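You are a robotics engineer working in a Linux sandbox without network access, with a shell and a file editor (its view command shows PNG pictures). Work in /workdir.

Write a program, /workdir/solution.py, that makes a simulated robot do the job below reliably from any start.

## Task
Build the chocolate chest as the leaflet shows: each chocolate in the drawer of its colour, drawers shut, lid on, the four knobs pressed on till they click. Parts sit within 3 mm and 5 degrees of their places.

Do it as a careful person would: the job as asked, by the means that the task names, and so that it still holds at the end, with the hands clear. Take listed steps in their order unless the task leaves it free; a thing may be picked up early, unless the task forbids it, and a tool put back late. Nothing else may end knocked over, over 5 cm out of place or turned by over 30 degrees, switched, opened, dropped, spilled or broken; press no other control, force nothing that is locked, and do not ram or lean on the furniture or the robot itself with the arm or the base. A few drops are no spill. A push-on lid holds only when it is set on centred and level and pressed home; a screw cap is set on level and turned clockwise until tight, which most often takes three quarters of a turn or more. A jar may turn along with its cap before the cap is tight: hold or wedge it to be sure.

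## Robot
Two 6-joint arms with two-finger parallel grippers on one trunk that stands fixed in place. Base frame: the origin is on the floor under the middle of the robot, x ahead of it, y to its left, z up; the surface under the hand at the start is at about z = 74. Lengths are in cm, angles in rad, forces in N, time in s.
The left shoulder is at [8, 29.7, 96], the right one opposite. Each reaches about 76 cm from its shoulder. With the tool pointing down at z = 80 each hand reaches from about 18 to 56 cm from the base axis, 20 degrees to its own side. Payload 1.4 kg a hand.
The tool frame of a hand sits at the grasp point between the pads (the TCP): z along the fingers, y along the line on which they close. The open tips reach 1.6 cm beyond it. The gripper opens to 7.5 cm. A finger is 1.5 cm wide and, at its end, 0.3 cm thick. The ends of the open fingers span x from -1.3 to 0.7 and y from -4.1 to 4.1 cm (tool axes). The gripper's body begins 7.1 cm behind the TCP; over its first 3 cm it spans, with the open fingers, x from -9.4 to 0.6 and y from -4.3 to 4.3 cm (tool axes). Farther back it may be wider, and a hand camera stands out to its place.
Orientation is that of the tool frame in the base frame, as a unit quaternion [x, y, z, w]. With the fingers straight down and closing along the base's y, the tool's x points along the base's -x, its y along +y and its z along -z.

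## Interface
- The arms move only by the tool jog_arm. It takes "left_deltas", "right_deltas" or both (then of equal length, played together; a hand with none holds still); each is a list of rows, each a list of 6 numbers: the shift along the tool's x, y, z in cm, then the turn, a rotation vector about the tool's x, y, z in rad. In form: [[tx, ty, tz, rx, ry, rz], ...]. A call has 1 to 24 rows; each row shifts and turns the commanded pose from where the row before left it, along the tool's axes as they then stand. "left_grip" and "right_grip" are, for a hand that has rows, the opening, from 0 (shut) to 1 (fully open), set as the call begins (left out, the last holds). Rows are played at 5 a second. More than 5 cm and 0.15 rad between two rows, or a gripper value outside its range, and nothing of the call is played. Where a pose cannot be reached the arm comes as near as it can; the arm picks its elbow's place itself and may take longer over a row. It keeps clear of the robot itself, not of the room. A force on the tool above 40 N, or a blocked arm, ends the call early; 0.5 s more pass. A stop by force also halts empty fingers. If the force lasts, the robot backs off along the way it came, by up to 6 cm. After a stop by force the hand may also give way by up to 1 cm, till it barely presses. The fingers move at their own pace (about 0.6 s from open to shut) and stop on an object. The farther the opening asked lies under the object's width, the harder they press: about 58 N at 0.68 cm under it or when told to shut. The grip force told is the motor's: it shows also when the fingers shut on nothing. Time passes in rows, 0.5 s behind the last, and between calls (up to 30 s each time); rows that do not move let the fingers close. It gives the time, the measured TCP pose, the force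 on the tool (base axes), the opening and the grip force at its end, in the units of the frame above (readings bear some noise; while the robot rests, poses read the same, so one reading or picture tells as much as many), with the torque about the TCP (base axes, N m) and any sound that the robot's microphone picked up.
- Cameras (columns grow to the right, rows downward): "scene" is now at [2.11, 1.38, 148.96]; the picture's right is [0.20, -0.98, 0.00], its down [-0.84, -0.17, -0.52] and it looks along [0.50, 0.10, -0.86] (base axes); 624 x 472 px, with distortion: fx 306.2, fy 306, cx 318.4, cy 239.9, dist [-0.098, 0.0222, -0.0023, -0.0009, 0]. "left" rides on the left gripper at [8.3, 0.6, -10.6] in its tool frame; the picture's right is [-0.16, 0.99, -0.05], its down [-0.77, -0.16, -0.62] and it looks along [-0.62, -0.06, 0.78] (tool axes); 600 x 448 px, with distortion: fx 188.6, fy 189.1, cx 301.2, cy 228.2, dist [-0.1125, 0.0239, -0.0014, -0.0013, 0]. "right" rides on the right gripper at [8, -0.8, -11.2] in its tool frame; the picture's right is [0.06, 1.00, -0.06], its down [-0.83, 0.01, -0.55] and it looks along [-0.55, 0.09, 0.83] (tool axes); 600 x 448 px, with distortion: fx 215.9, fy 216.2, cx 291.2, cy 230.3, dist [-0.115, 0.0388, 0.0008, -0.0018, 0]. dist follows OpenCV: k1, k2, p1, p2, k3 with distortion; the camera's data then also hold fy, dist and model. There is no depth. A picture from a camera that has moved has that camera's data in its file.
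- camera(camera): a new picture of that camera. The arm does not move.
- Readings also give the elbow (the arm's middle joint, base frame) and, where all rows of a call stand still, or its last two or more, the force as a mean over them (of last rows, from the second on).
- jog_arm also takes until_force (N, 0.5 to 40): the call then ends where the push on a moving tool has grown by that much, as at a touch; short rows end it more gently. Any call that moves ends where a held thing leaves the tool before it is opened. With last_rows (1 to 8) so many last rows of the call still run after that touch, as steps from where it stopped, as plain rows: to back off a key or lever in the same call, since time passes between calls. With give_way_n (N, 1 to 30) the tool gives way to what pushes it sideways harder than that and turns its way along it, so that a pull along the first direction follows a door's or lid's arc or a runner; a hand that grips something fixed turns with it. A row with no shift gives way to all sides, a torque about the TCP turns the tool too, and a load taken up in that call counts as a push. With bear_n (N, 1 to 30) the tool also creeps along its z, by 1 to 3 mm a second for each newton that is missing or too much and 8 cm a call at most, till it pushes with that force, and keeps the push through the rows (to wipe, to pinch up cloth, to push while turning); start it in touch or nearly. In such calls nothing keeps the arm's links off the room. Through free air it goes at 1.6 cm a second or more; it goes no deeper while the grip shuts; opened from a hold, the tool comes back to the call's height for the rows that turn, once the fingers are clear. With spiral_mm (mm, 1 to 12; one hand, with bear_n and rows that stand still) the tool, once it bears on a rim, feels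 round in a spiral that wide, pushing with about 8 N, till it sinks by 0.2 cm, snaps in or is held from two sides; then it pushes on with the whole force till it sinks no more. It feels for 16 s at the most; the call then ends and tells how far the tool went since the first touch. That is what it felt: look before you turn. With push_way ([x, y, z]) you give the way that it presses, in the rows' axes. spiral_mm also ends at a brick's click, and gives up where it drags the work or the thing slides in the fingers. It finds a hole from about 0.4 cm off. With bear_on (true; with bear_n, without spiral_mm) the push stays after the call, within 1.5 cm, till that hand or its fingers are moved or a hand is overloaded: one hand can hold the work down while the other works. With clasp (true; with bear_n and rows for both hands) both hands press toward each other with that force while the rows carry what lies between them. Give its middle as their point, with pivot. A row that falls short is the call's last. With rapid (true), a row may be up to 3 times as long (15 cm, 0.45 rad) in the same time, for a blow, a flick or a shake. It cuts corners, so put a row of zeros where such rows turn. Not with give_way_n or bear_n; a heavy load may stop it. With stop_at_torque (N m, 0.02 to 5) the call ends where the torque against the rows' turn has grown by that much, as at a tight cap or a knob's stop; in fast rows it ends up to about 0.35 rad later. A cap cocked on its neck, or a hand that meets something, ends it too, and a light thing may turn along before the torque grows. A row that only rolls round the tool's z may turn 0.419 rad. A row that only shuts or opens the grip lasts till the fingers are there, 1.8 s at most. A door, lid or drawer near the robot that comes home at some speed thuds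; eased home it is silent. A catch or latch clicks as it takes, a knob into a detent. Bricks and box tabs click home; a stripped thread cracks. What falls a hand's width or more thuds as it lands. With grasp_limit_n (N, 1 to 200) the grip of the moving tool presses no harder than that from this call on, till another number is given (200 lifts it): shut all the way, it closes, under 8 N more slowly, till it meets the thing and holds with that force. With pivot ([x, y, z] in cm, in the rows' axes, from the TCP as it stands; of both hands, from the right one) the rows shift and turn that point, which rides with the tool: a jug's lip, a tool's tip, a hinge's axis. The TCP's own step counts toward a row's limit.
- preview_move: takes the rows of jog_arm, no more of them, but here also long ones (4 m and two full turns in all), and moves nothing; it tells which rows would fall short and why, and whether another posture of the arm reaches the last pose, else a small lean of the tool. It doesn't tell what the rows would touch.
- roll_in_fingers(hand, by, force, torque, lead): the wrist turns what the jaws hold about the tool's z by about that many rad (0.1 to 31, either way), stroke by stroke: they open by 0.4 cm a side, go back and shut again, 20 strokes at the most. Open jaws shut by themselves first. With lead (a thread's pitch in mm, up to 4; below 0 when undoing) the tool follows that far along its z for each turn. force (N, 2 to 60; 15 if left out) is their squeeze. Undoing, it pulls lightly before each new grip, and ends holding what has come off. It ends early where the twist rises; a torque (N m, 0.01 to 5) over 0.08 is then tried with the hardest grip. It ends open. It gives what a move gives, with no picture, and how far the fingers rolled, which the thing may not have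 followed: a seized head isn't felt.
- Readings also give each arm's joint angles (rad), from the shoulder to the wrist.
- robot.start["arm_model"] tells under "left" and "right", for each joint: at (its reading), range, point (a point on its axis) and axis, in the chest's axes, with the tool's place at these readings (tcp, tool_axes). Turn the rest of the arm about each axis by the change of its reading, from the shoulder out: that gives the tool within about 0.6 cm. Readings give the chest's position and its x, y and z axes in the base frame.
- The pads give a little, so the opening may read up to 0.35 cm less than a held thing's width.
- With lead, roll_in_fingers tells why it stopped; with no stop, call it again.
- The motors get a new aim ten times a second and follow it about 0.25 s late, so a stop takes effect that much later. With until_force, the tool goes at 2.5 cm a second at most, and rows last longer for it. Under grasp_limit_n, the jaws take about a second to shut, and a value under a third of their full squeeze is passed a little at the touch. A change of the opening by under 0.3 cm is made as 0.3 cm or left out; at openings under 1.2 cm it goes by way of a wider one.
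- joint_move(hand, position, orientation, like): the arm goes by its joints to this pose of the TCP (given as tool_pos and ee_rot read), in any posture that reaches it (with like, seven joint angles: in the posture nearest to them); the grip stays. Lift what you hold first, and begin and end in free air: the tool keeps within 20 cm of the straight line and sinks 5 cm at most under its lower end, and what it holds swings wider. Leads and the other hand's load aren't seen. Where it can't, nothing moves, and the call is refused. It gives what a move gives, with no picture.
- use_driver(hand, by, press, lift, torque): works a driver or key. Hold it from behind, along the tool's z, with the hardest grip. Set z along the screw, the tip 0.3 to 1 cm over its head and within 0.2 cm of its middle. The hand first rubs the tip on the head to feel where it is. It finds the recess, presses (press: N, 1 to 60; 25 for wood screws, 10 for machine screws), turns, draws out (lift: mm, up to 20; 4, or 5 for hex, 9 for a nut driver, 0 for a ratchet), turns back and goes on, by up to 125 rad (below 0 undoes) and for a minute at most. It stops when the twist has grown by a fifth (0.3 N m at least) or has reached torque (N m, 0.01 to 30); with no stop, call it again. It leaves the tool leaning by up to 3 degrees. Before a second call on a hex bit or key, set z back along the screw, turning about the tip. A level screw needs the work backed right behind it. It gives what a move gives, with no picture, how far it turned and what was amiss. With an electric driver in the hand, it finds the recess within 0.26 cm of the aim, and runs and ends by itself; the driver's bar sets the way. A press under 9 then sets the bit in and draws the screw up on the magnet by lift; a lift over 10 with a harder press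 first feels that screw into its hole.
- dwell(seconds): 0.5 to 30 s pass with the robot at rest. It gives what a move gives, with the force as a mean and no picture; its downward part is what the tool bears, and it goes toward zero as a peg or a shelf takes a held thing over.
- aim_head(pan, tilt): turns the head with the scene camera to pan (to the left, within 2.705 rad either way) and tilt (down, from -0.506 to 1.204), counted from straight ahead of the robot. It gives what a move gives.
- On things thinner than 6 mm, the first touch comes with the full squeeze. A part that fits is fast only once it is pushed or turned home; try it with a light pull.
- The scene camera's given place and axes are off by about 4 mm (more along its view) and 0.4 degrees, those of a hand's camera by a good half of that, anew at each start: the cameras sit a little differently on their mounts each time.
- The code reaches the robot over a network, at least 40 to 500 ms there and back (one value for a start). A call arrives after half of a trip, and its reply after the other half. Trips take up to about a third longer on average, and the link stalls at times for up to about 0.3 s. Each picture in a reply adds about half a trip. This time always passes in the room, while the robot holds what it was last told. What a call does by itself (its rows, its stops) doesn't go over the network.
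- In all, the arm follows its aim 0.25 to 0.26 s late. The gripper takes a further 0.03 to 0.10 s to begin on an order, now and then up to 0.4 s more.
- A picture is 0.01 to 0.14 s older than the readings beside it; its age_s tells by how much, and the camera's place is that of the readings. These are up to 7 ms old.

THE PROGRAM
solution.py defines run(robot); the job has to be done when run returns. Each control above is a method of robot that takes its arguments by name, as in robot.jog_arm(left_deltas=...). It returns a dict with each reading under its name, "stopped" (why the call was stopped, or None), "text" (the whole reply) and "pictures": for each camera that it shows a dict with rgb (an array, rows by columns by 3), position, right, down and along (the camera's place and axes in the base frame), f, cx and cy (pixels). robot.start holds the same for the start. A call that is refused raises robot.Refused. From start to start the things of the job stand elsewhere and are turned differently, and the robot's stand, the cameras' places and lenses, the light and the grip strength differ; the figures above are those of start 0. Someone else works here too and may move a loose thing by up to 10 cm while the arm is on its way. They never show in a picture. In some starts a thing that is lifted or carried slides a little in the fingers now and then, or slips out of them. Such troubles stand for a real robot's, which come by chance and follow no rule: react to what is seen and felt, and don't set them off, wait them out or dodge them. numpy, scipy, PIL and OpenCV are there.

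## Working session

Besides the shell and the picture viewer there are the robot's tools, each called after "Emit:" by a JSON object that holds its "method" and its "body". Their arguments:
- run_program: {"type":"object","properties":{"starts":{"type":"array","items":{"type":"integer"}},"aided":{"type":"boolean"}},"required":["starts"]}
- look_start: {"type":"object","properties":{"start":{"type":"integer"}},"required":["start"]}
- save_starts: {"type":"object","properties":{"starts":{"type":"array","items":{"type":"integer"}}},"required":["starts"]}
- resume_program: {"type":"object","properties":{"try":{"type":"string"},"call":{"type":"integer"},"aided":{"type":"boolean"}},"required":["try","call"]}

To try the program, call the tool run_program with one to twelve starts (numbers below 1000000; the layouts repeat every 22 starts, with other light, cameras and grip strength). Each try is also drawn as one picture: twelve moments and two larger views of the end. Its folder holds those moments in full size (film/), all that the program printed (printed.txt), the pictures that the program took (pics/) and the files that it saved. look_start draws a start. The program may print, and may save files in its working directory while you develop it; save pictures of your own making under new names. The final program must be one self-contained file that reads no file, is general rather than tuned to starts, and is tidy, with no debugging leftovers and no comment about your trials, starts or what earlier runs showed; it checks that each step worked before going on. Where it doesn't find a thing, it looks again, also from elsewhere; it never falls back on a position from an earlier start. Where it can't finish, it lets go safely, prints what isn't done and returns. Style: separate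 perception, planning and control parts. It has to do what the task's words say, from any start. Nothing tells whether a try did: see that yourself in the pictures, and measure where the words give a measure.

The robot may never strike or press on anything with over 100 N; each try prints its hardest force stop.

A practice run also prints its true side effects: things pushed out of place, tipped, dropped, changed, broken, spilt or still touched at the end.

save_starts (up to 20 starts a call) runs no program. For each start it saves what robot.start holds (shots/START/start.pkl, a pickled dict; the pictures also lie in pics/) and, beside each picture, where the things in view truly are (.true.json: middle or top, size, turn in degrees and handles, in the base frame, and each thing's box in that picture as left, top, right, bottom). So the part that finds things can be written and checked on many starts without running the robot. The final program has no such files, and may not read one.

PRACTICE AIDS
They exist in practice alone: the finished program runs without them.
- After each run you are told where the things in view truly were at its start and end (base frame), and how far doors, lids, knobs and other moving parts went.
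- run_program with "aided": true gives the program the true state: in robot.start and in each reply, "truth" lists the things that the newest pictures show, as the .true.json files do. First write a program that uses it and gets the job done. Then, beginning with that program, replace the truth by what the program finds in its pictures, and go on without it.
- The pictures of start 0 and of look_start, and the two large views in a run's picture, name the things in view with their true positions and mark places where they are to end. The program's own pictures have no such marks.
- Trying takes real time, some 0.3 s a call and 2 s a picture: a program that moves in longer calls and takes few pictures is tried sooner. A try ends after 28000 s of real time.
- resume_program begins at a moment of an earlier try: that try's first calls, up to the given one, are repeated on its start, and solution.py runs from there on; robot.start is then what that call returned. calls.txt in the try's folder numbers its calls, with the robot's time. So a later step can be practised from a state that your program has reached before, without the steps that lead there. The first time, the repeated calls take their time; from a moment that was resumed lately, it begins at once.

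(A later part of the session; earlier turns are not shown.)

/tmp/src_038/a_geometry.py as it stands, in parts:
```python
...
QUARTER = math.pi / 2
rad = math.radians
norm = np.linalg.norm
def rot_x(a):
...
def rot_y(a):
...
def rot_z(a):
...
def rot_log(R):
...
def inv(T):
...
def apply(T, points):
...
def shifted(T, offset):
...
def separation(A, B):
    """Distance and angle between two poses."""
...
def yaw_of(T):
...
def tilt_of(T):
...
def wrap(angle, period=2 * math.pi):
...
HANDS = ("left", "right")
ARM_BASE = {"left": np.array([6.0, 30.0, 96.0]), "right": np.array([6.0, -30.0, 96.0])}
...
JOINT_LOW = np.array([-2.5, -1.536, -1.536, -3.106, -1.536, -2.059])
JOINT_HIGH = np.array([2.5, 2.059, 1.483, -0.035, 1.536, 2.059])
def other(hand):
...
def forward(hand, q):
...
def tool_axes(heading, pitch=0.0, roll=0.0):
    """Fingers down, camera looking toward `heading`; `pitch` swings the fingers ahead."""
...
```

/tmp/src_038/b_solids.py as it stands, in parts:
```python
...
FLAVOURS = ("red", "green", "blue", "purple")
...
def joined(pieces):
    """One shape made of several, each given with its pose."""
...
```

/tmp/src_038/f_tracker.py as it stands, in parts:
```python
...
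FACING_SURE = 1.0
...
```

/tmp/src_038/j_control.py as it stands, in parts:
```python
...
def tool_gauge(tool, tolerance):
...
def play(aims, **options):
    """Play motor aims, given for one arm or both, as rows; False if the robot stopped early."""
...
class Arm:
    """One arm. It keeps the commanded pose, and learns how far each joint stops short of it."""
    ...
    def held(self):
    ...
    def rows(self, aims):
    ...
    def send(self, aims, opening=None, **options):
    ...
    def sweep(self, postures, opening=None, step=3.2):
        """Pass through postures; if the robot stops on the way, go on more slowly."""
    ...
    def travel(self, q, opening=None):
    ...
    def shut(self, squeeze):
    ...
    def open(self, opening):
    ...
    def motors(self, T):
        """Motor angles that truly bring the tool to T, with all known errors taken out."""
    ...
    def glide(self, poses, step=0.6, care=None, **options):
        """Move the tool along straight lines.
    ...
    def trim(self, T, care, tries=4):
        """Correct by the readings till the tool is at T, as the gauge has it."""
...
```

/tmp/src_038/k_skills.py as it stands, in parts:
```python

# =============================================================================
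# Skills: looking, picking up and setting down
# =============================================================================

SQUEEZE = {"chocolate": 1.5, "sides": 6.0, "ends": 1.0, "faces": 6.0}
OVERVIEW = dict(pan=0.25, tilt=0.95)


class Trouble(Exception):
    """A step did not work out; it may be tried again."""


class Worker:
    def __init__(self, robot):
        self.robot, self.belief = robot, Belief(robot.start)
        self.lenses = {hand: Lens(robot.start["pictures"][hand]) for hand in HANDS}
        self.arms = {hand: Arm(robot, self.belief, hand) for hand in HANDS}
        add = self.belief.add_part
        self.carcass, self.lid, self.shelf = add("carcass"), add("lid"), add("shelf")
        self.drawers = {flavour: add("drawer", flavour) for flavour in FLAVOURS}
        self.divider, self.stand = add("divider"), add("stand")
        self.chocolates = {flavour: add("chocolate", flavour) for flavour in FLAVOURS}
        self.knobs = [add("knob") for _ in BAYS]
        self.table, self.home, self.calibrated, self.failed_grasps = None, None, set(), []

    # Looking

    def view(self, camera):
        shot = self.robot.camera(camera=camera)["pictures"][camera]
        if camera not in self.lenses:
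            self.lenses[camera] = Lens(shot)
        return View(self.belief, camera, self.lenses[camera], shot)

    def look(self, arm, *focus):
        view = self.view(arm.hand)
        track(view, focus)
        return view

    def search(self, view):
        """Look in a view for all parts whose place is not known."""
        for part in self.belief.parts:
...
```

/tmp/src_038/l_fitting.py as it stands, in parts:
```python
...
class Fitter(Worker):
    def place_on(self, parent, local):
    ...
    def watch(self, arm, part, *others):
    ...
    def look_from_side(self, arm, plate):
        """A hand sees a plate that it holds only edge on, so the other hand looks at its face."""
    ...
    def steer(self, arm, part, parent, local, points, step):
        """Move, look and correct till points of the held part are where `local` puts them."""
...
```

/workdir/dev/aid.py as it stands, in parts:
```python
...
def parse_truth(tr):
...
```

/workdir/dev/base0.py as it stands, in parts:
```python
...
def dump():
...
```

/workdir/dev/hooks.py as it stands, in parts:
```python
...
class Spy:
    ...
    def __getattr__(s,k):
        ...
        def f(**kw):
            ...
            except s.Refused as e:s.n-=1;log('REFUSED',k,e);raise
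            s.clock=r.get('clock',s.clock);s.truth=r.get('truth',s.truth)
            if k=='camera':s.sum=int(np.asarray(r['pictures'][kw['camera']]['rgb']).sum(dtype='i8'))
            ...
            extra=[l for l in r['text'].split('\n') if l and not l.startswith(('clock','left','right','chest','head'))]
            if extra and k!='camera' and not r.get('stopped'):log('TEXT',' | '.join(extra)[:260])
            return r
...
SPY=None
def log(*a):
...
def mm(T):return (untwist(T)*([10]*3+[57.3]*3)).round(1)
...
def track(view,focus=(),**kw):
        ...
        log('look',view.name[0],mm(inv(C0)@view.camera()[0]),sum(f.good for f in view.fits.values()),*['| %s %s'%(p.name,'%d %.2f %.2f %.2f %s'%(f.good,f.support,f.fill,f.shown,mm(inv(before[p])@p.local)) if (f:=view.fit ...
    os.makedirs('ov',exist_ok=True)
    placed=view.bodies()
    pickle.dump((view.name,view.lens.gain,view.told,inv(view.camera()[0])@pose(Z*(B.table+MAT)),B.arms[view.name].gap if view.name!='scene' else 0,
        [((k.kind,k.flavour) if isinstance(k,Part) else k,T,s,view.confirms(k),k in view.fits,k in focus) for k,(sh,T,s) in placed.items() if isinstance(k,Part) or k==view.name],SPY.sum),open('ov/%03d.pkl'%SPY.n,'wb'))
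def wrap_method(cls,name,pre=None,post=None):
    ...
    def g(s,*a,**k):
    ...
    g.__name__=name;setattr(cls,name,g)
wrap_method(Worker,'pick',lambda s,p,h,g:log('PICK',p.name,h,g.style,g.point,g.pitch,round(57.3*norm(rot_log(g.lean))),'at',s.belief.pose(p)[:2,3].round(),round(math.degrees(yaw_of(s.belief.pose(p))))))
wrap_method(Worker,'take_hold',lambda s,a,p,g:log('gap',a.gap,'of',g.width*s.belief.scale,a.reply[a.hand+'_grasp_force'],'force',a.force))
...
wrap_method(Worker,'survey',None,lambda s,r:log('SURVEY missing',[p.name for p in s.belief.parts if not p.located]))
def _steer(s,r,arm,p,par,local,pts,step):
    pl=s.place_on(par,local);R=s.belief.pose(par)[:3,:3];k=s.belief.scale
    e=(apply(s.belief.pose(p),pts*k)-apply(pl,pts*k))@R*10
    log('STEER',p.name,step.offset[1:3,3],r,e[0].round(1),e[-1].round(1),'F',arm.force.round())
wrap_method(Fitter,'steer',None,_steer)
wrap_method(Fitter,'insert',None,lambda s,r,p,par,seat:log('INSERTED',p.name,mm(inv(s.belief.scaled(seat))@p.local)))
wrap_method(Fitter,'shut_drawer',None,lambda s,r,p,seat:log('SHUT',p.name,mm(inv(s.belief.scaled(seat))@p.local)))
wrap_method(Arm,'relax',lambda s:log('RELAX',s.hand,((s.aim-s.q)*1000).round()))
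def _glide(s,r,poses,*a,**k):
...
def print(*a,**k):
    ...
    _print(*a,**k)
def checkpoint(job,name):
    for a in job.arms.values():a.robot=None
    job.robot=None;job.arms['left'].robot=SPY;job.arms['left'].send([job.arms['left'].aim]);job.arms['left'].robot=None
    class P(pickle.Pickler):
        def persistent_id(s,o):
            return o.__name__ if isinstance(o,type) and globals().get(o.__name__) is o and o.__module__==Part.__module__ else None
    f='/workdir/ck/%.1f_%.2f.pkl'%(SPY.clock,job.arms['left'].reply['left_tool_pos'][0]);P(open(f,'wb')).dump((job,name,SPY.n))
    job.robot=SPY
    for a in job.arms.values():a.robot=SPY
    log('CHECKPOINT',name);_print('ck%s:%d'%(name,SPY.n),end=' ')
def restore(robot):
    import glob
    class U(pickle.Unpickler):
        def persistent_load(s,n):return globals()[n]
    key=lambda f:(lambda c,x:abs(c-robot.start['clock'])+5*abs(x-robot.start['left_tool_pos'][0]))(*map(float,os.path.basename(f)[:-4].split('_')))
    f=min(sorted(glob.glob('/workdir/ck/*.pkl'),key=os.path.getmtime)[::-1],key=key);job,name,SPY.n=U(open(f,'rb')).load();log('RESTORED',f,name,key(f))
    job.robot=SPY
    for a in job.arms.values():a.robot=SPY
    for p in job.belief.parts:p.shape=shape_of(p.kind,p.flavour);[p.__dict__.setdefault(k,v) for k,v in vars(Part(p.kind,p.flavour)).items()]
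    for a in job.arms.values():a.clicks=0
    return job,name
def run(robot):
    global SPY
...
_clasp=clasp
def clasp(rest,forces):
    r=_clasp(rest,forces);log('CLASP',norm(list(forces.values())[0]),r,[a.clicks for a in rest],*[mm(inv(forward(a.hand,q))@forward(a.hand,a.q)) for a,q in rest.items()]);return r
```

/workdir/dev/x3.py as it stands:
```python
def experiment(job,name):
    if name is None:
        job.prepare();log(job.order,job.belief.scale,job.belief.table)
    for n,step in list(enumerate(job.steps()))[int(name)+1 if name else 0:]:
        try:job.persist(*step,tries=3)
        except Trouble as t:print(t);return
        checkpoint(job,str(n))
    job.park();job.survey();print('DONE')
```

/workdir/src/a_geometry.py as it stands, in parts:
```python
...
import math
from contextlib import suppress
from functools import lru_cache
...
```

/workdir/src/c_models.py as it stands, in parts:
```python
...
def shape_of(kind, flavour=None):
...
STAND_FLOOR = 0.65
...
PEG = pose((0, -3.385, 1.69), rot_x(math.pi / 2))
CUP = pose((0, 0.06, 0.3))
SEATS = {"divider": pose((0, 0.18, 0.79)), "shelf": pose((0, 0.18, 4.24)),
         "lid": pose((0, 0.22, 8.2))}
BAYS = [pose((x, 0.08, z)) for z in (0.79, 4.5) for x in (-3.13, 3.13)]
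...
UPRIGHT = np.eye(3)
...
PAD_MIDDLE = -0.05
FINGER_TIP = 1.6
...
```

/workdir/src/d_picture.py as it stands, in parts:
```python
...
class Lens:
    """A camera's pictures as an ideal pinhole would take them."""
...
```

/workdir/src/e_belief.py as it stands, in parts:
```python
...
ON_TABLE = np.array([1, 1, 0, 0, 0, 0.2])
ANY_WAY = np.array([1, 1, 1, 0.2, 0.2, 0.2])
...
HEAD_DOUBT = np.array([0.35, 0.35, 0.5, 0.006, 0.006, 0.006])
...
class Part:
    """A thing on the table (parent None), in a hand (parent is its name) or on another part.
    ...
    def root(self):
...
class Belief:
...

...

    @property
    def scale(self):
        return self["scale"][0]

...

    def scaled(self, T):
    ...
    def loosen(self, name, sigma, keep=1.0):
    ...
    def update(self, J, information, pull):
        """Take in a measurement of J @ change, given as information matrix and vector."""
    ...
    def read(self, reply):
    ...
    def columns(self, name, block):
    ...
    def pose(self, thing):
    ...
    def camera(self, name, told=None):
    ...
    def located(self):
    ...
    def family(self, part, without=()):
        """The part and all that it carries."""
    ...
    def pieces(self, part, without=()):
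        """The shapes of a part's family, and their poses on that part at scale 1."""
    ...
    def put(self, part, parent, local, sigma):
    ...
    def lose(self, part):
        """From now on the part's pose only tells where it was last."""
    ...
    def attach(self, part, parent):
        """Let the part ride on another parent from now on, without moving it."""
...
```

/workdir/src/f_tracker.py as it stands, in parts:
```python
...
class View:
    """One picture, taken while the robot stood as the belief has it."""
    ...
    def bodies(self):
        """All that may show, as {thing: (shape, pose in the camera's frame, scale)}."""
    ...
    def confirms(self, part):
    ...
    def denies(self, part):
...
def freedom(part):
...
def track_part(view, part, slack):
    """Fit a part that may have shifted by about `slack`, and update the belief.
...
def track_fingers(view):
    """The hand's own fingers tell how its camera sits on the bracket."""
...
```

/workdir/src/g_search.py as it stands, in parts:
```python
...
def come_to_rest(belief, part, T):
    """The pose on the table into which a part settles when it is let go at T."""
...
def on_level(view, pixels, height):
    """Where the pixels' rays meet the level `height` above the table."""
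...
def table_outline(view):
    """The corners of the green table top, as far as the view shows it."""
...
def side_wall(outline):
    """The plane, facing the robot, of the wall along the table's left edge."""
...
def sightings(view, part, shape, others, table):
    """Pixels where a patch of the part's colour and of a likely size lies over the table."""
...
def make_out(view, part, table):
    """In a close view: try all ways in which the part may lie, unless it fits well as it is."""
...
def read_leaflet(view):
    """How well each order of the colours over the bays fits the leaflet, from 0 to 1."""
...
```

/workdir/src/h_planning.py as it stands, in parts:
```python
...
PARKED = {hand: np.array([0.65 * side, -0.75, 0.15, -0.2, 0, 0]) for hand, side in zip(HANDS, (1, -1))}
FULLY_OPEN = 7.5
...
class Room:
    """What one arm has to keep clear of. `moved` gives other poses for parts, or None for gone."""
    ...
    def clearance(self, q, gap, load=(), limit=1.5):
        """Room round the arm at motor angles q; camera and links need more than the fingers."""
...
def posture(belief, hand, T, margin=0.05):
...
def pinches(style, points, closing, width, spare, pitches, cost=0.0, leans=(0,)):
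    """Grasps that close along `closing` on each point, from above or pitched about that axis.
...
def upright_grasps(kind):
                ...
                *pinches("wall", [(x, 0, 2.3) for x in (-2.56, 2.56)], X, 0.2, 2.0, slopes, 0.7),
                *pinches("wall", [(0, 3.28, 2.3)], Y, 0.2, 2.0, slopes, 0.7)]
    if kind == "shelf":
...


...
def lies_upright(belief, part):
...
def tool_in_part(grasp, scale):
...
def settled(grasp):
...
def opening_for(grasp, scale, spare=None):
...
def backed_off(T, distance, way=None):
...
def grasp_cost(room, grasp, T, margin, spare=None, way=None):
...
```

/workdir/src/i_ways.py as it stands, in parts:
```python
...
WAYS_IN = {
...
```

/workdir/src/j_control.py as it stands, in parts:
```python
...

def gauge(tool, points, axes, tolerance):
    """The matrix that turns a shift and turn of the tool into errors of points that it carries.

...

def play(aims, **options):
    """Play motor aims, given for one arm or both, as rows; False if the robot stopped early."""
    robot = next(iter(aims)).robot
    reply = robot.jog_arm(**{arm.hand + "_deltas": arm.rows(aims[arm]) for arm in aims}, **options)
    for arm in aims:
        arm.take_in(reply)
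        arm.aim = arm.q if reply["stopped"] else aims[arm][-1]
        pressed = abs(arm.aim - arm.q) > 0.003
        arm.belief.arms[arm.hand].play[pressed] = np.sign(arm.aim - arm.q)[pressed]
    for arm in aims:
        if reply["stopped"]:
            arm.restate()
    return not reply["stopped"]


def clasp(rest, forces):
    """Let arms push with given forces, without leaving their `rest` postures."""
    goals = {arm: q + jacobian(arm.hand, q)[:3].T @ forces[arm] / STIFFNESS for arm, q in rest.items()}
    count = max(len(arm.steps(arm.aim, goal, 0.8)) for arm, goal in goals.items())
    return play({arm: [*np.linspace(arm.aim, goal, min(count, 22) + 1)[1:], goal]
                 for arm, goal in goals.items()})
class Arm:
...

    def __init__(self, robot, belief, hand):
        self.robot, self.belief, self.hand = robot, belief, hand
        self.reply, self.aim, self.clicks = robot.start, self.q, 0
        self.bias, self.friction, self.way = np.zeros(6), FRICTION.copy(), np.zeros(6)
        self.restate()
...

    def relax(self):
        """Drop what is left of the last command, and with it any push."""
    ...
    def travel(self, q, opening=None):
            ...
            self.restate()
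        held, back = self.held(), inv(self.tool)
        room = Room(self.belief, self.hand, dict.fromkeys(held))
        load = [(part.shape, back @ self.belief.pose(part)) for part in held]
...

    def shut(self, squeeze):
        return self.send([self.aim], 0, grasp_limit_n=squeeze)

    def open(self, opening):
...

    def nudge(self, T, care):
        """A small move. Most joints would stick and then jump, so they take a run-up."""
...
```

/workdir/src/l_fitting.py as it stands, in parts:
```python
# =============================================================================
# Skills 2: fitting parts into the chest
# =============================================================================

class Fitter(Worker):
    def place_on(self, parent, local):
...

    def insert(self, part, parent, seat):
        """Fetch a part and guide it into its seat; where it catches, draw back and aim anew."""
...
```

```bash
cd /workdir; cat > /tmp/e.py <<'E'
exec(open('/workdir/tools/sub.py').read())
sub('h_','''                *pinches("wall", [(0, 3.28, 2.3)], Y, 0.2, 2.0, slopes, 0.7)]''','''                *pinches("wall", [(0, 3.28, 2.3)], Y, 0.2, 2.0, slopes, 0.7),
                *pinches("wall", [(0, -3.22, 3.0)], Y, 0.32, 1.6, slopes, 2.0)]''')
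# control
sub('j_','''def gauge(''','''class Trouble(Exception):
    """A step did not work out; it may be tried again."""


class Link:
    """The robot's controls, with an ear for clicks."""

    def __init__(self, robot):
        self.robot, self.clicks = robot, 0

    def call(self, control, **arguments):
        try:
            reply = getattr(self.robot, control)(**arguments)
        except self.robot.Refused as refusal:
            raise Trouble(f"{control} is refused: {refusal}") from refusal
        self.clicks += any(line.startswith("heard") and ("snap" in line or "click" in line)
                           for line in reply["text"].splitlines())
        return reply


def gauge(''')
between('j_','def play(','def clasp','''def play(aims, **options):
    """Play motor aims, given for one arm or both, as rows; False if the robot stopped early."""
    link, belief = next((arm.link, arm.belief) for arm in aims)
    reply = link.call("jog_arm", **{arm.hand + "_deltas": arm.rows(aims[arm]) for arm in aims}, **options)
    belief.read(reply)
    for arm in aims:
        arm.aim = arm.q if reply["stopped"] else aims[arm][-1]
        pressed = abs(arm.aim - arm.q) > 0.003
        belief.arms[arm.hand].play[pressed] = np.sign(arm.aim - arm.q)[pressed]
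    if reply["stopped"]:
        for arm in aims:
            arm.restate()
        for part in (arm.holding() for arm in aims):
            if part and "left the tool" in reply["stopped"]:
                belief.lose(part)
                raise Trouble(f"the {part.name} has slipped out")
    return not reply["stopped"]


''')
sub('j_','''    def __init__(self, robot, belief, hand):
        self.robot, self.belief, self.hand = robot, belief, hand
        self.reply, self.aim, self.clicks = robot.start, self.q, 0
''','''    def __init__(self, link, belief, hand):
        self.link, self.belief, self.hand = link, belief, hand
        self.aim, self.grasp = self.q, None
''')
between('j_','''    @property
    def force''','    def relax','''    def holding(self):
        return next((part for part in self.belief.parts if part.parent == self.hand), None)

    def restate(self):
        """Set the commanded pose outright, so that program and robot agree on it."""
        T = forward(self.hand, np.clip(self.aim, JOINT_LOW + 0.01, JOINT_HIGH - 0.01))
        with suppress(Trouble):
            self.belief.read(self.link.call(
                "joint_move", hand=self.hand, position=T[:3, 3].tolist(),
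                orientation=Rotation.from_matrix(T[:3, :3]).as_quat().tolist()))

''')
sub('j_','''        held, back = self.held(), inv(self.tool)
''','''        held = [part for part in self.belief.located() if part.root().parent == self.hand]
        back = inv(self.tool)
''')
sub('j_','''    def shut(self, squeeze):
        return self.send([self.aim], 0, grasp_limit_n=squeeze)
''','''    def shut(self, squeeze, opening):
        return self.send([self.aim], opening, grasp_limit_n=squeeze)
''')
sub('j_','''    def nudge(self''','''    def withdraw(self, way=None):
        for distance in (3, 2):
            if self.glide([backed_off(self.tool, distance, way)], step=1.0):
                break

    def lift(self, up):
        """Raise the hand; if its load sticks, pull harder by aiming higher."""
        start = self.tool
        for height in (2.5, 3.5, 4.5, 6.0):
            goals = [shifted(start, up * height * share) for share in (1, 0.7, 0.4, 0)]
            self.glide([next((T for T in goals if self.motors(T) is not None), start)])
            if (self.tool[:3, 3] - start[:3, 3]) @ up > 1.0:
                break

    def nudge(self''')
open('/workdir/src/k_skills.py','w').write('''

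# =============================================================================
# Skills 1: looking and searching
# =============================================================================

OVERVIEW = dict(pan=0.25, tilt=0.95)
SEARCH_GRID = ((55, 10), (55, 35), (35, 42), (28, 15), (35, -18), (55, -18))


class Observer:
    def __init__(self, robot):
        self.link, self.belief = Link(robot), Belief(robot.start)
        self.lenses = {hand: Lens(robot.start["pictures"][hand]) for hand in HANDS}
        self.arms = {hand: Arm(self.link, self.belief, hand) for hand in HANDS}
        add = self.belief.add_part
        self.carcass, self.lid, self.shelf = add("carcass"), add("lid"), add("shelf")
        self.drawers = {flavour: add("drawer", flavour) for flavour in FLAVOURS}
        self.stand, self.divider = add("stand"), add("divider")
        self.chocolates = {flavour: add("chocolate", flavour) for flavour in FLAVOURS}
        self.knobs = [add("knob") for _ in BAYS]
        self.belief.put(self.divider, self.stand, pose(Z * STAND_FLOOR), np.zeros(6))
        self.table = None

    def park(self, hands=HANDS):
        for hand in hands:
            if abs(self.arms[hand].q - PARKED[hand]).max() > 0.1:
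                self.arms[hand].travel(PARKED[hand])

    def use(self, hand):
        self.park([other(hand)])
        return self.arms[hand]

    def view(self, camera):
        shot = self.link.call("camera", camera=camera)["pictures"][camera]
        if camera not in self.lenses:
            self.lenses[camera] = Lens(shot)
        return View(self.belief, camera, self.lenses[camera], shot)

    def look(self, arm, *focus):
        view = self.view(arm.hand)
        track(view, focus)
        return view

    def look_at(self, point, distance, *focus, hand=None, **wishes):
        """Look at a point with the given or else the nearer hand; with the other if need be."""
        first = hand or min(HANDS, key=lambda name: norm(point - ARM_BASE[name]))
        for name in (first, other(first)):
            arm = self.use(name)
            q = plan_view(self.belief, name, point, distance, room_needed=1.5, **wishes)
            if q is not None and not arm.holding() and arm.travel(q, FULLY_OPEN):
                break
        return self.look(arm, *focus)

    def inspect(self, part, **wishes):
        middle = apply(self.belief.pose(part), part.shape.middle)
        return self.look_at(middle, 19 + part.shape.radius, part, part.root(), **wishes)

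    def survey(self):
        """Look over the whole table from the head: what has moved, and what is missing?"""
        belief = self.belief
        self.park()
        belief.loosen("scene", HEAD_DOUBT * 0.3)
        view = self.view("scene")
        if self.table is None:
            self.table = table_outline(view)
            belief.walls.append(side_wall(self.table))
        loose = [part for part in belief.located() if part.parent is None]
        track(view, loose)
        for part in loose:
            if view.denies(part) and view.fits[part].shown > 0.8 and view.fits[part].fill < 0.55:
                part.located = False
        for part in belief.parts:
            if not part.located and not part.tumbled:
                find(view, part, self.table, [UPRIGHT])
        return view

    def calibrate(self, arm):
        """Look at the large parts from unlike postures, which shows the arm's own errors."""
        belief, seen = self.belief, []
        ahead = np.array([42, ARM_BASE[arm.hand][1] / 2])
        targets = sorted((part for part in belief.located() if part.shape.radius > 4),
                         key=lambda part: norm(belief.pose(part)[:2, 3] - ahead) - 4 * part.shape.radius)
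        for distance, room_needed in ((30, 7), (26, 5), (22, 3.5), (20, 3), (20, 3)):
            for part in targets:
                middle = apply(belief.pose(part), Z * part.shape.high[2] * 0.8)
                q = plan_view(belief, arm.hand, middle, distance, seen, room_needed)
                if q is not None:
                    seen.append(q)
                    arm.travel(q, FULLY_OPEN)
                    view = self.view(arm.hand)
                    track_fingers(view)
                    track(view)
                    break

    def is_in_haunt(self, part):
        """Look whether a lost part is in the seat that it came from or was going to."""
        haunt, part.haunt = part.haunt, None
        if haunt is None or not haunt[0].root().located:
            return False
        self.belief.put(part, *haunt, ANY_WAY * 0.1)
        view = self.inspect(part)
        if not view.confirms(part) and not track_part(view, part, 2.0 if part.kind == "drawer" else 0.7):
            self.belief.lose(part)
        return part.located

    def locate(self, part):
        """Look for a part till it is found: from the head, then closely from two sides."""
        belief, part = self.belief, part.root()
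        last = belief.pose(part)[:2, 3]
        if part.located or self.is_in_haunt(part):
            return
        view = self.survey()
        if part.located:
            return
        patches = sightings(view, part, joined(belief.pieces(part)), view.bodies().values(), self.table)
        spots = sorted((on_level(view, pixel, 1.0)[:2] for pixel in patches), key=lambda s: norm(s - last))
        for spot in [*spots[:3], *[last] * part.tumbled, *SEARCH_GRID]:
            part.tumbled = True
            view = self.look_at(np.append(spot, belief.table + 1), 23 + part.shape.radius, along=Z)
            if make_out(view, part, self.table):
                view = self.inspect(part, hand=view.name, unlike=[self.arms[view.name].q])
                if make_out(view, part, self.table) or not view.denies(part):
                    return
                part.located = False
        raise Trouble(f"the {part.name} is not to be seen")


# =============================================================================
# Skills 2: picking up, setting down and changing the grasp
# =============================================================================

SQUEEZE = {"chocolate": 1.5, "sides": 6.0, "faces": 6.0, "ends": 1.0, "edges": 2.0}
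FULL_SQUEEZE = 200
FINGER_END = np.array([-0.1, PAD_MIDDLE, FINGER_TIP - 0.25])
HANDOVER = pose((40, 2, 20), rot_z(rad(42)))


class Worker(Observer):
    def __init__(self, robot):
        super().__init__(robot)
        self.home, self.failed_grasps = None, []

    def go(self, arm, tool, opening=None):
        q = posture(self.belief, arm.hand, tool, 0.0)
        if q is None or not arm.travel(q, opening):
            raise Trouble(f"the {arm.hand} hand does not get to its place")

    def make_sure_of(self, arm, part):
        """Look at a part that is about to be grasped."""
        sought = self.stand if part.parent is self.stand else part
        view = self.look(arm, sought, sought.root())
        if sought.parent is None and (view.confirms(sought) or view.denies(sought)):
            make_out(view, sought, self.table)
        if view.denies(sought) and sought.parent not in HANDS:
            if sought.parent is not None:
                self.belief.lose(sought)
            sought.located = False
            raise Trouble(f"the {part.name} is not where it was")

    def approach(self, arm, part, grasp):
        """Bring the open jaws round a part; False if it lies otherwise than planned for."""
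        belief, planned = self.belief, self.belief.pose(part)

        def target():
            return belief.pose(part) @ tool_in_part(grasp, belief.scale)

        for distance in (7, 2.5):
            q = posture(belief, arm.hand, backed_off(target(), distance), 0.01)
            if q is not None:
                arm.travel(q, opening_for(grasp, belief.scale))
                self.make_sure_of(arm, part)
                if (np.array(separation(planned, belief.pose(part))) > (1.5, 0.25)).any():
                    return False
        if separation(arm.tool, target())[0] > 5 or not any(
                arm.trim(target(), tool_gauge(target(), tolerance)) for tolerance in (0.15, 0.35)):
            self.failed_grasps.append((arm.hand, grasp))
            arm.withdraw()
            raise Trouble(f"the hand does not get to the {part.name}")
        if grasp.style == "edges":
            arm.glide([shifted(target(), -0.4 * Z)], step=0.2)
        return True

    def pick(self, arm, part, grasp):
        """Shut the jaws that stand round a part, and lift it."""
        belief, giver = self.belief, self.arms.get(part.parent)
        width, seated = grasp.width * belief.scale, isinstance(part.parent, Part)
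        up = belief.pose(part)[:3, :3] @ grasp.lean[:, 2] if seated else Z
        arm.shut(SQUEEZE.get(part.kind, SQUEEZE.get(grasp.style, FULL_SQUEEZE)),
                 width - 0.1 if grasp.style == "edges" else 0)
        if abs(arm.gap + 0.08 - width) > (1.2 if part is self.lid else 0.4):
            self.failed_grasps.append((arm.hand, grasp))
            arm.open(opening_for(grasp, belief.scale))
            arm.withdraw()
            raise Trouble(f"the fingers have missed the {part.name}")
        part.haunt = (part.parent, part.local) if seated else None
        self.take_hold(arm, part, grasp)
        if giver:
            giver.open(FULLY_OPEN)
            giver.withdraw(-giver.tool[:3, 2])
        arm.lift(up)
        self.check_hold(arm, part, self.look(arm, part))
        part.tumbled = False

    def take_hold(self, arm, part, grasp):
        """The pads centre the part and lay its faces flat against them."""
        belief = self.belief
        belief.attach(part, arm.hand)
        belief.loosen(part, (0.06, 0.3, 0.06, 0.08, 0.02, 0.08))
        R = part.local[:3, :3]
        lever, closing = R @ grasp.point * belief.scale, R @ grasp.axes[:, 1]
        J = np.array([[*Y, *np.cross(lever, Y)], [0, 0, 0, *X], [0, 0, 0, *Z]])
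        error = np.r_[PAD_MIDDLE - part.local[1, 3] - lever[1], np.cross(closing, Y)[::2]]
        flat = 0.025 if grasp.style in ("round", "ends", "edges") else 0.005
        information = np.diag(np.array([0.04, flat, flat]) ** -2)
        belief.update(belief.columns(part, J), information, information @ error)
        arm.grasp = settled(grasp)

    def check_hold(self, arm, part, view):
        """A thin wall hardly shows in the opening, so there the picture has the say."""
        width = arm.grasp.width * self.belief.scale
        felt = arm.gap > min(0.45 * width, 1.0)
        if not felt and not (width < 0.25 and not view.denies(part)):
            self.belief.lose(part)
            raise Trouble(f"the {part.name} is not in the hand")
        if view.denies(part) and view.fits[part].fill < 0.85 and not track_part(view, part, 1.5):
            raise Trouble(f"the {part.name} has shifted in the hand")
        tips = apply(inv(part.local), FINGER_END) / self.belief.scale
        if norm(tips - np.clip(tips, part.shape.low, part.shape.high)) > 0.35:
            raise Trouble(f"the {part.name} is sliding out of the hand")

    def let_go(self, arm, part, parent, local, spare=None, way=None):
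        self.belief.put(part, parent, local, (ON_TABLE if parent is None else ANY_WAY) * 0.12)
        arm.open(max(arm.gap, 0) + (spare or arm.grasp.spare))
        arm.withdraw(way)

    def set_down(self, arm, part, T):
        belief = self.belief
        for height in (2.0, 1.2, 0.6):
            q = posture(belief, arm.hand, shifted(T, Z * height) @ inv(part.local), 0.01)
            if q is not None and arm.travel(q):
                break
        else:
            raise Trouble(f"the {part.name} does not get to its place")
        view = self.look(arm, part)
        if view.denies(part):
            track_part(view, part, 1.5)
        above = shifted(T, Z * 0.4) @ inv(part.local)
        arm.trim(above, gauge(above, apply(T, part.shape.boxes[0]), np.eye(3), (0.3, 0.3, 0.12)))
        arm.glide([shifted(above, -Z * 0.5)], step=0.3)
        rest = come_to_rest(belief, part, belief.pose(part))
        self.let_go(arm, part, None, shifted(rest, -Z * belief.table))
        part.tumbled = not lies_upright(belief, part)
        if self.look(arm, part).denies(part):
            belief.lose(part)
            self.locate(part)

    def stations(self, part):
        zone = work_zone(self.home, self.belief.scale)
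        return stations_for(self.belief, part, self.table, zone[:0] if part is self.carcass else zone)

    def put_aside(self, arm):
        """Set a held part down: right below if there is room, else in a free place."""
        belief, part = self.belief, arm.holding()
        room, tool = Room(belief, arm.hand, {part: None}, False), inv(part.local)
        self.use(arm.hand)
        for T in [come_to_rest(belief, part, belief.pose(part))] + [T for T, _ in self.stations(part)]:
            q = posture(belief, arm.hand, shifted(T, Z * 0.6) @ tool, 0.03)
            if q is not None and room.clearance(q, arm.gap + 2, [(part.shape, part.local)]) > 0.4:
                return self.set_down(arm, part, T)
        raise Trouble(f"there is no place for the {part.name}")

    def hold_out(self, plate):
        """A plate that lies flat is taken by its ends and held upright for the other hand."""
        belief = self.belief
        arm = self.fetch(plate, lambda hand, grasp: 0 if (hand, grasp.style) == ("right", "edges") else None)
        self.check_hold(arm, plate, self.look(arm, plate))
        middle = pose(plate.shape.middle * belief.scale)
        alike = [plate.local @ middle @ pose(R=R) @ inv(middle)
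                 for R in (UPRIGHT, rot_x(math.pi), rot_y(math.pi), rot_z(math.pi))]
        plate.local = max(alike, key=lambda local: local[2, 0] - local[0, 2])
        self.go(arm, shifted(HANDOVER, Z * belief.table) @ inv(plate.local))
        self.check_hold(arm, plate, self.look(arm, plate))

    def fetch(self, part, end_cost):
        """Get a part into a hand with a grasp that `end_cost` accepts; gives the arm."""
        belief = self.belief
        for _ in range(9):
            self.locate(part)
            holder = self.arms.get(part.parent)
            if holder and end_cost(holder.hand, holder.grasp) is not None:
                return self.use(holder.hand)
            if part.kind == "drawer" and part.facing < FACING_SURE and lies_upright(belief, part):
                self.inspect(part, along=belief.pose(part)[:3, 1])
            stands = part is not self.divider or not lies_upright(belief, part)
            hands = [hand for hand in HANDS if not self.arms[hand].holding()]
            leg = plan_transfer(belief, part, hands, end_cost, self.stations(part) if stands else [],
                                self.failed_grasps)
            if leg is None:
                raise Trouble(f"there is no way to grasp the {part.name}")
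            hand, grasp, station = leg
            arm = self.arms[hand] if holder else self.use(hand)
            if self.approach(arm, part, grasp):
                self.pick(arm, part, grasp)
                if station is not None:
                    self.set_down(self.use(hand), part, station)
        raise Trouble(f"the {part.name} does not come to hand")

    def move(self, part, places):
        """Move a part over the table to the first of some places (pose, cost) that it can go to."""
        @lru_cache(maxsize=None)
        def room(hand, index):
            return Room(self.belief, hand, {part: places[index][0]}, False)

        def best_place(hand, grasp):
            for index, (T, toll) in enumerate(places):
                cost = grasp_cost(room(hand, index), grasp, T, 0.05 if part.parent == hand else 0.12)
                if cost is not None:
                    return cost + toll, T
            return None, None

        arm = self.fetch(part, lambda hand, grasp: best_place(hand, grasp)[0])
        self.set_down(arm, part, best_place(arm.hand, arm.grasp)[1])
''')
between('l_','# Skills 2','class Fitter','''# Skills 3: fitting parts into the chest
# =============================================================================

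PRESS_FORCES = (4, 7, 10, 14, 18, 23, 29)


''')
between('l_','    def insert(',None,'''    def guide(self, arm, step, aim, turn):
        """Lead a held part through the stages of its way; False where it catches."""
        part, parent = step.part, step.parent
        self.watch(arm, part, parent)
        if part is self.divider:
            self.look_from_side(arm, part)
        if part.kind == "knob":
            self.back_chest(parent)
        self.link.clicks, points = 0, apply(inv(turn), step.way.points)
        through = all(self.steer(arm, part, parent, aim @ stage_.offset @ turn, points, stage_)
                      for stage_ in step.way.stages[1:])
        if part.kind != "knob":
            return through
        part.fast = (through or self.link.clicks > 0) and self.press_home(arm, part, parent)
        return part.fast

    def insert(self, step):
        """Fetch a part and put it into its seat; where it catches, draw back and aim anew."""
        belief, part, parent, seat, way = self.belief, *step
        seating = plan_seating(belief, part, self.place_on(parent, seat), way)
        arm = self.fetch(part, lambda hand, grasp: seating(hand, grasp)[0])
        turn = seating(arm.hand, arm.grasp)[1]

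        def tool_at(stage_):
            return self.place_on(parent, seat @ stage_.offset @ turn) @ inv(part.local)

        self.go(arm, tool_at(way.stages[0]))
        rest = belief.scaled(seat) @ pose(R=rot_z(yaw_of(turn)))
        part.haunt, is_in = (parent, rest), False
        for step_aside in (0, 1, -1, 2, -2):
            try:
                is_in = self.guide(arm, step, seat @ pose(way.doubt * step_aside), turn)
            finally:
                if not is_in and arm.holding():
                    arm.glide([tool_at(stage_) for stage_ in way.stages[1::-1]])
            if is_in:
                short = (inv(self.place_on(parent, seat)) @ belief.pose(part))[1, 3]
                self.let_go(arm, part, parent, shifted(rest, Y * short * (part.kind == "drawer")),
                            way.spare, way.retreat)
                return self.check_seat(arm, part)
        raise Trouble(f"the {part.name} does not go in")

    def check_seat(self, arm, part):
        """Look at a part that has been let go; from above, if it does not show from here."""
        view = self.watch(arm, part, part.parent)
        if not view.confirms(part):
            view = self.inspect(part, hand=arm.hand, along=Z)
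        if view.denies(part) and view.fits[part].fill < 0.8:
            self.belief.lose(part)
            raise Trouble(f"the {part.name} has not stayed in its seat")

    def back_chest(self, drawer):
        """Set the right hand's fingertips against the back wall, behind a drawer's peg."""
        belief, arm, chest = self.belief, self.arms["right"], self.carcass
        tool, opening = plan_backing(belief, chest, drawer)
        if tool is None:
            raise Trouble("the right hand does not get behind the chest")
        if (np.array(separation(arm.tool, belief.pose(chest) @ tool)) > (1.5, 0.1)).any():
            self.go(arm, belief.pose(chest) @ shifted(tool, 1.2 * Y), opening)
        self.look(arm, chest)
        arm.glide([belief.pose(chest) @ shifted(tool, -0.05 * Y)], step=0.4)
        self.look(arm, chest)

    def press_home(self, arm, knob, drawer):
        """Press a knob against the backing hand, ever harder till it clicks.

        If no click is heard, a light pull tells: a knob that is fast takes the drawer along.
        """
        backer, push = self.arms["right"], self.belief.pose(self.carcass)[:3, 1]
        rest = {arm: arm.q, backer: backer.q}
        for force in PRESS_FORCES:
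            if self.link.clicks or not clasp(rest, {arm: push * force, backer: -push * force}):
                break
        clasp(rest, dict.fromkeys(rest, np.zeros(3)))
        if self.link.clicks:
            return True
        arm.glide([shifted(arm.tool, -0.9 * push)], step=0.3)
        self.watch(arm, knob, drawer)
        return separation(self.belief.pose(knob), self.place_on(drawer, PEG))[0] < 0.15

    def push_home(self, step):
        """Push a part that lies in the chest to the back, with both fingertips."""
        belief, arm, part, push = self.belief, self.use("left"), step.part, step.way.push
        seat = belief.scaled(step.seat)
        tips = seat @ pose(push.point * belief.scale, tool_axes(QUARTER, rad(44)))

        def tool(ahead, up=0.0):
            return belief.pose(self.carcass) @ shifted(tips, (0, ahead, up)) @ pose((0.6, 0, -FINGER_TIP))

        for beyond in (0.15, 0.3, 0.45):
            start = min(part.local[1, 3] - seat[1, 3], 0) - 1.2
            start -= 1.9 * any(kin.kind == "knob" for kin in belief.family(part))
            self.go(arm, tool(start), push.opening)
            arm.trim(tool(start), tool_gauge(tool(start), (0.1 + 0.1 * push.opening, ) * 2 + (0.3,)))
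            arm.glide([tool(beyond)], step=0.35, care=tool_gauge(tool(beyond), 0.2))
            belief.put(part, self.carcass, seat, freedom(part) * 0.2)
            arm.glide([tool(start), tool(start - 0.5, 3.0)], step=1.5)
            self.go(arm, belief.pose(self.carcass) @ seat @ push.lookout, FULLY_OPEN)
            self.check_seat(arm, part)
            if self.sits(step):
                return
        belief.attach(part, None)
        raise Trouble(f"the {part.name} does not go home")

    def sits(self, step):
        """Whether a part was in its seat when it was last seen."""
        part = step.part
        off = inv(self.belief.scaled(step.seat)) @ part.local
        return (part.located and part.parent is step.parent and (part.fast or part.kind != "knob")
                and norm(off[:3, 3]) < (0.2 if step.way.push else 0.3) and tilt_of(off) < rad(4))
''')
open('/workdir/src/m_job.py','w').write('''

# =============================================================================
# The job
# =============================================================================

Step = namedtuple("Step", "part parent seat way")
TRIES = 10


class Builder(Fitter):
    def __init__(self, robot):
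        super().__init__(robot)
        self.steps, self.divider_kept = [], False

    def prepare(self):
        """Find the parts, read the leaflet and learn the errors of both arms."""
        for hand in HANDS:
            self.arms[hand].sweep([PARKED[hand]])
        self.link.call("aim_head", **OVERVIEW)
        votes = read_leaflet(self.survey())
        self.steps = self.leaflet_steps(max(votes, key=votes.get))
        for hand in HANDS:
            self.calibrate(self.use(hand))

    def leaflet_steps(self, order):
        """What the leaflet shows, in its order; `order` gives each bay's colour."""
        def frame_step(part):
            return Step(part, self.carcass, SEATS[part.kind], WAYS_IN[part.kind])

        def row_steps(bays, way):
            return ([Step(self.drawers[order[bay]], self.carcass, BAYS[bay], way) for bay in bays]
                    + [Step(self.chocolates[order[bay]], self.drawers[order[bay]], CUP,
                            WAYS_IN["chocolate"]) for bay in bays])

        return [frame_step(self.divider), *row_steps((1, 0), WAYS_IN["lower drawer"]),
                frame_step(self.shelf), *row_steps((3, 2), WAYS_IN["upper drawer"]),
                frame_step(self.lid),
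                *(Step(knob, self.drawers[order[bay]], PEG, WAYS_IN["knob"])
                  for knob, bay in zip(self.knobs, (1, 0, 3, 2)))]

    def make_room(self, wanted):
        """Have the chest stand at its building place, with nothing but `wanted` near its front."""
        belief, chest = self.belief, self.carcass
        self.locate(chest)
        if self.home is None:
            self.home = plan_home(belief, chest, self.table)
        self.home[2, 3] = belief.table
        astray = (np.array(separation(belief.pose(chest), self.home)) > (2.5, 0.2)).any()
        astray &= self.lid.parent is not chest
        for part in in_the_way(belief, chest, self.home if astray else belief.pose(chest)):
            if part is not self.stand and (astray or part is not wanted):
                self.move(part, self.stations(part))
        if astray:
            self.move(chest, [(self.home, 0)])

    def fit(self, step):
        part = step.part
        self.locate(part)
        self.make_room(part)
        if part is self.divider and part.parent is None and tilt_of(self.belief.pose(part)) > 1.2:
            self.hold_out(part)
        if not (self.sits(step) or step.way.push and part.parent is step.parent):
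            self.insert(step)
        if step.way.push:
            self.push_home(step)
        if not self.sits(step):
            raise Trouble(f"the {part.name} does not sit right")

    def check_front(self):
        """Look at the finished chest, and put right what has moved."""
        arm, chest = self.use("left"), self.carcass
        self.go(arm, self.belief.pose(chest) @ pose((0, -8.5, 10.5), tool_axes(QUARTER, rad(35))), FULLY_OPEN)
        self.watch(arm, self.lid, *self.drawers.values())
        for step in self.steps:
            if step.part.kind in ("drawer", "lid") and not self.sits(step):
                self.fit(step)

    def recover(self):
        """Empty the hands and see anew where everything is.

        The divider cannot stand by itself, so it gets a second chance in the hand.
        """
        for arm in self.arms.values():
            if arm.holding() is self.divider:
                self.divider_kept = not self.divider_kept
                if self.divider_kept:
                    continue
            if arm.holding():
                self.put_aside(arm)
        self.survey()
        for part in self.belief.parts:
            if part.tumbled:
                self.locate(part)

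    def persist(self, action, *arguments):
        for attempt in range(TRIES):
            try:
                if attempt:
                    self.recover()
                return action(*arguments)
            except Trouble as trouble:
                print(f"Setback: {trouble}.")
        raise Trouble("too many setbacks in one step")

    def build(self):
        self.persist(self.prepare)
        for step in self.steps:
            self.persist(self.fit, step)
        self.persist(self.check_front)

    def clear_hands(self):
        for arm in self.arms.values():
            with suppress(Trouble):
                if arm.holding():
                    self.put_aside(arm)
        with suppress(Trouble):
            self.park()


def run(robot):
    builder = Builder(robot)
    try:
        builder.build()
        print("The chest is built.")
    except Trouble as trouble:
        missing = [step.part.name for step in builder.steps if not builder.sits(step)]
        print(f"Stopped: {trouble}. Not done: {', '.join(missing) or 'the checks'}.")
    finally:
        builder.clear_hands()
''')
sub('a_','from contextlib','from collections import namedtuple\nfrom contextlib')
# hooks
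H='/workdir/dev/hooks.py'
between(H,"wrap_method(Worker,'pick'","def _steer",'''wrap_method(Worker,'approach',lambda s,a,p,g:log('PICK',p.name,a.hand,g.style,g.point,g.pitch,round(57.3*norm(rot_log(g.lean))),'at',where(s.belief,p)))
wrap_method(Worker,'take_hold',lambda s,a,p,g:log('gap',a.gap,'of',g.width*s.belief.scale,SPY.last[a.hand+'_grasp_force']))
wrap_method(Worker,'set_down',lambda s,a,p,T:log('SETDOWN',p.name,T[:2,3].round(),round(math.degrees(yaw_of(T))),T[2,:3].round(1)))
wrap_method(Observer,'survey',None,lambda s,r:log('SURVEY missing',[p.name for p in s.belief.parts if not p.located],'wall',s.belief.walls[0],'off',offs(s.belief)))
wrap_method(Observer,'look_at',lambda s,p,*a,**k:log('LOOKAT',p.round()))
def where(B,p):
    T=B.pose(p);return '%s %d up %s'%((T[:3,3]-Z*B.table).round(1),math.degrees(yaw_of(T)),T[2,:3].round(1))
def offs(B):
    L=parse_truth(SPY.truth or []);out=[]
    for p in B.located():
        m=apply(B.pose(p),p.shape.middle*B.scale);c=[(norm(m-t['centre']),T) for k,T,t in L if k==p.name]
        if c:
            d,T=min(c,key=lambda x:x[0]);a=0 if p.is_round else abs(math.degrees(wrap(yaw_of(T)-yaw_of(B.pose(p)),math.pi*(1+(p.kind=='carcass')))))
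            if d>1.5 or a>12:out.append('%s %.1f %d'%(p.name,d,a))
    return out
_find=find
def find(view,part,table,turns=None,beat=0.0):
    t=time.process_time();r=_find(view,part,table,turns,beat)
    if view.name!='scene':
        log('FIND',part.name,'askew' if turns is None else len(turns),'beat',beat,r,*([view.fits[part].merit,where(view.belief,part)] if r else []),'%.0fs'%(time.process_time()-t),[(t['centre'],t['yaw'],t['tilt']) for k,T,t in parse_truth(SPY.truth or []) if k==part.name and r][:2])
        dump(view,[part])
    return r
def true_seat(job,step):
    L=parse_truth(SPY.truth or []);B=job.belief;C=[T for k,T,t in L if k=='carcass']
    if not C:return
    want=B.scaled(step.seat) if step.parent is job.carcass else B.scaled([s.seat for s in job.steps if s.part is step.parent][0])@B.scaled(step.seat)
    want=apply(want,step.part.shape.middle*B.scale)
    c=[((apply(inv(C[0]),t['centre'])-want)*10,t['tilt']) for k,T,t in L if k==step.part.name]
    if c:e,t=min(c,key=lambda x:norm(x[0]));log('TRUE',step.part.name,e.round(1),t)
''')
sub(H,"'F',arm.force.round())","'F',np.round(SPY.last[arm.hand+'_ft_force']))")
between(H,"wrap_method(Fitter,'insert'","wrap_method(Arm,'relax'",'''wrap_method(Fitter,'insert',None,lambda s,r,st:log('INSERTED',st.part.name,mm(inv(s.belief.scaled(st.seat))@st.part.local)))
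wrap_method(Fitter,'push_home',None,lambda s,r,st:log('SHUT',st.part.name,mm(inv(s.belief.scaled(st.seat))@st.part.local)))
wrap_method(Builder,'fit',None,lambda s,r,st:true_seat(s,st))
''')
sub(H,"s.truth=r.get('truth',s.truth)","s.truth=r.get('truth',s.truth) if k=='camera' else s.truth\n            if k!='camera':s.last=r")
sub(H,"if extra and k!='camera' and not r.get('stopped')","if extra and k!='camera' and not r.get('stopped') and not (len(extra)==1 and 'stops so far' in extra[0])")
sub(H,"    os.makedirs('ov',exist_ok=True)\n","    dump(view,focus)\ndef dump(view,focus):\n    B=view.belief;os.makedirs('ov',exist_ok=True)\n")
sub(H,"SPY.sum),open","SPY.sum,view.camera()[0],SPY.truth),open")
between(H,"def checkpoint","def run(robot)",'''def checkpoint(job,name):
    job.arms['left'].send([job.arms['left'].aim]);job.link.robot=None
    class P(pickle.Pickler):
        def persistent_id(s,o):
            return o.__name__ if isinstance(o,type) and globals().get(o.__name__) is o and (o is Step or o.__module__==Part.__module__) else None
    f='/workdir/ck/%.1f_%.2f.pkl'%(SPY.clock,SPY.last['left_tool_pos'][0]);P(open(f,'wb')).dump((job,name,SPY.n))
    job.link.robot=SPY
    log('CHECKPOINT',name)
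def refresh(job):
    for p in job.belief.parts:p.shape=shape_of(p.kind,p.flavour);[p.__dict__.setdefault(k,v) for k,v in vars(Part(p.kind,p.flavour)).items()]
    d=[s.part.flavour for s in job.steps if s.part.kind=='drawer'];job.steps=job.leaflet_steps([d[1],d[0],d[3],d[2]])
def restore(robot):
    import glob
    class U(pickle.Unpickler):
        def persistent_load(s,n):return globals()[n]
    key=lambda f:(lambda c,x:abs(c-robot.start['clock'])+5*abs(x-robot.start['left_tool_pos'][0]))(*map(float,os.path.basename(f)[:-4].split('_')))
    f=min(sorted(glob.glob('/workdir/ck/*.pkl'),key=os.path.getmtime)[::-1],key=key);job,name,SPY.n=U(open(f,'rb')).load();log('RESTORED',f,name,key(f))
    job.link.robot=SPY;refresh(job)
    return job,name
''')
sub(H,"[a.clicks for a in rest]","next(iter(rest)).link.clicks")
open('/workdir/dev/x3.py','w').write('''def experiment(job,name):
    if name is None:
        job.persist(job.prepare);log(job.belief.scale,job.belief.table);checkpoint(job,'-1')
    try:
        for n,step in list(enumerate(job.steps))[int(name)+1 if name else 0:]:
            job.persist(job.fit,step);checkpoint(job,str(n))
        job.persist(job.check_front);[true_seat(job,s) for s in job.steps];print('DONE')
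    except Trouble as t:print(t)
    job.clear_hands()
TRIES=5
''')
E
python3 /tmp/e.py; rm -f ck/*; tools/build.sh x3; du -sh runs; df -h /workdir | tail -1
```

```text
2881 solution.py
956M	runs
/dev/vda        252G  2.6G   79G   4% /
```

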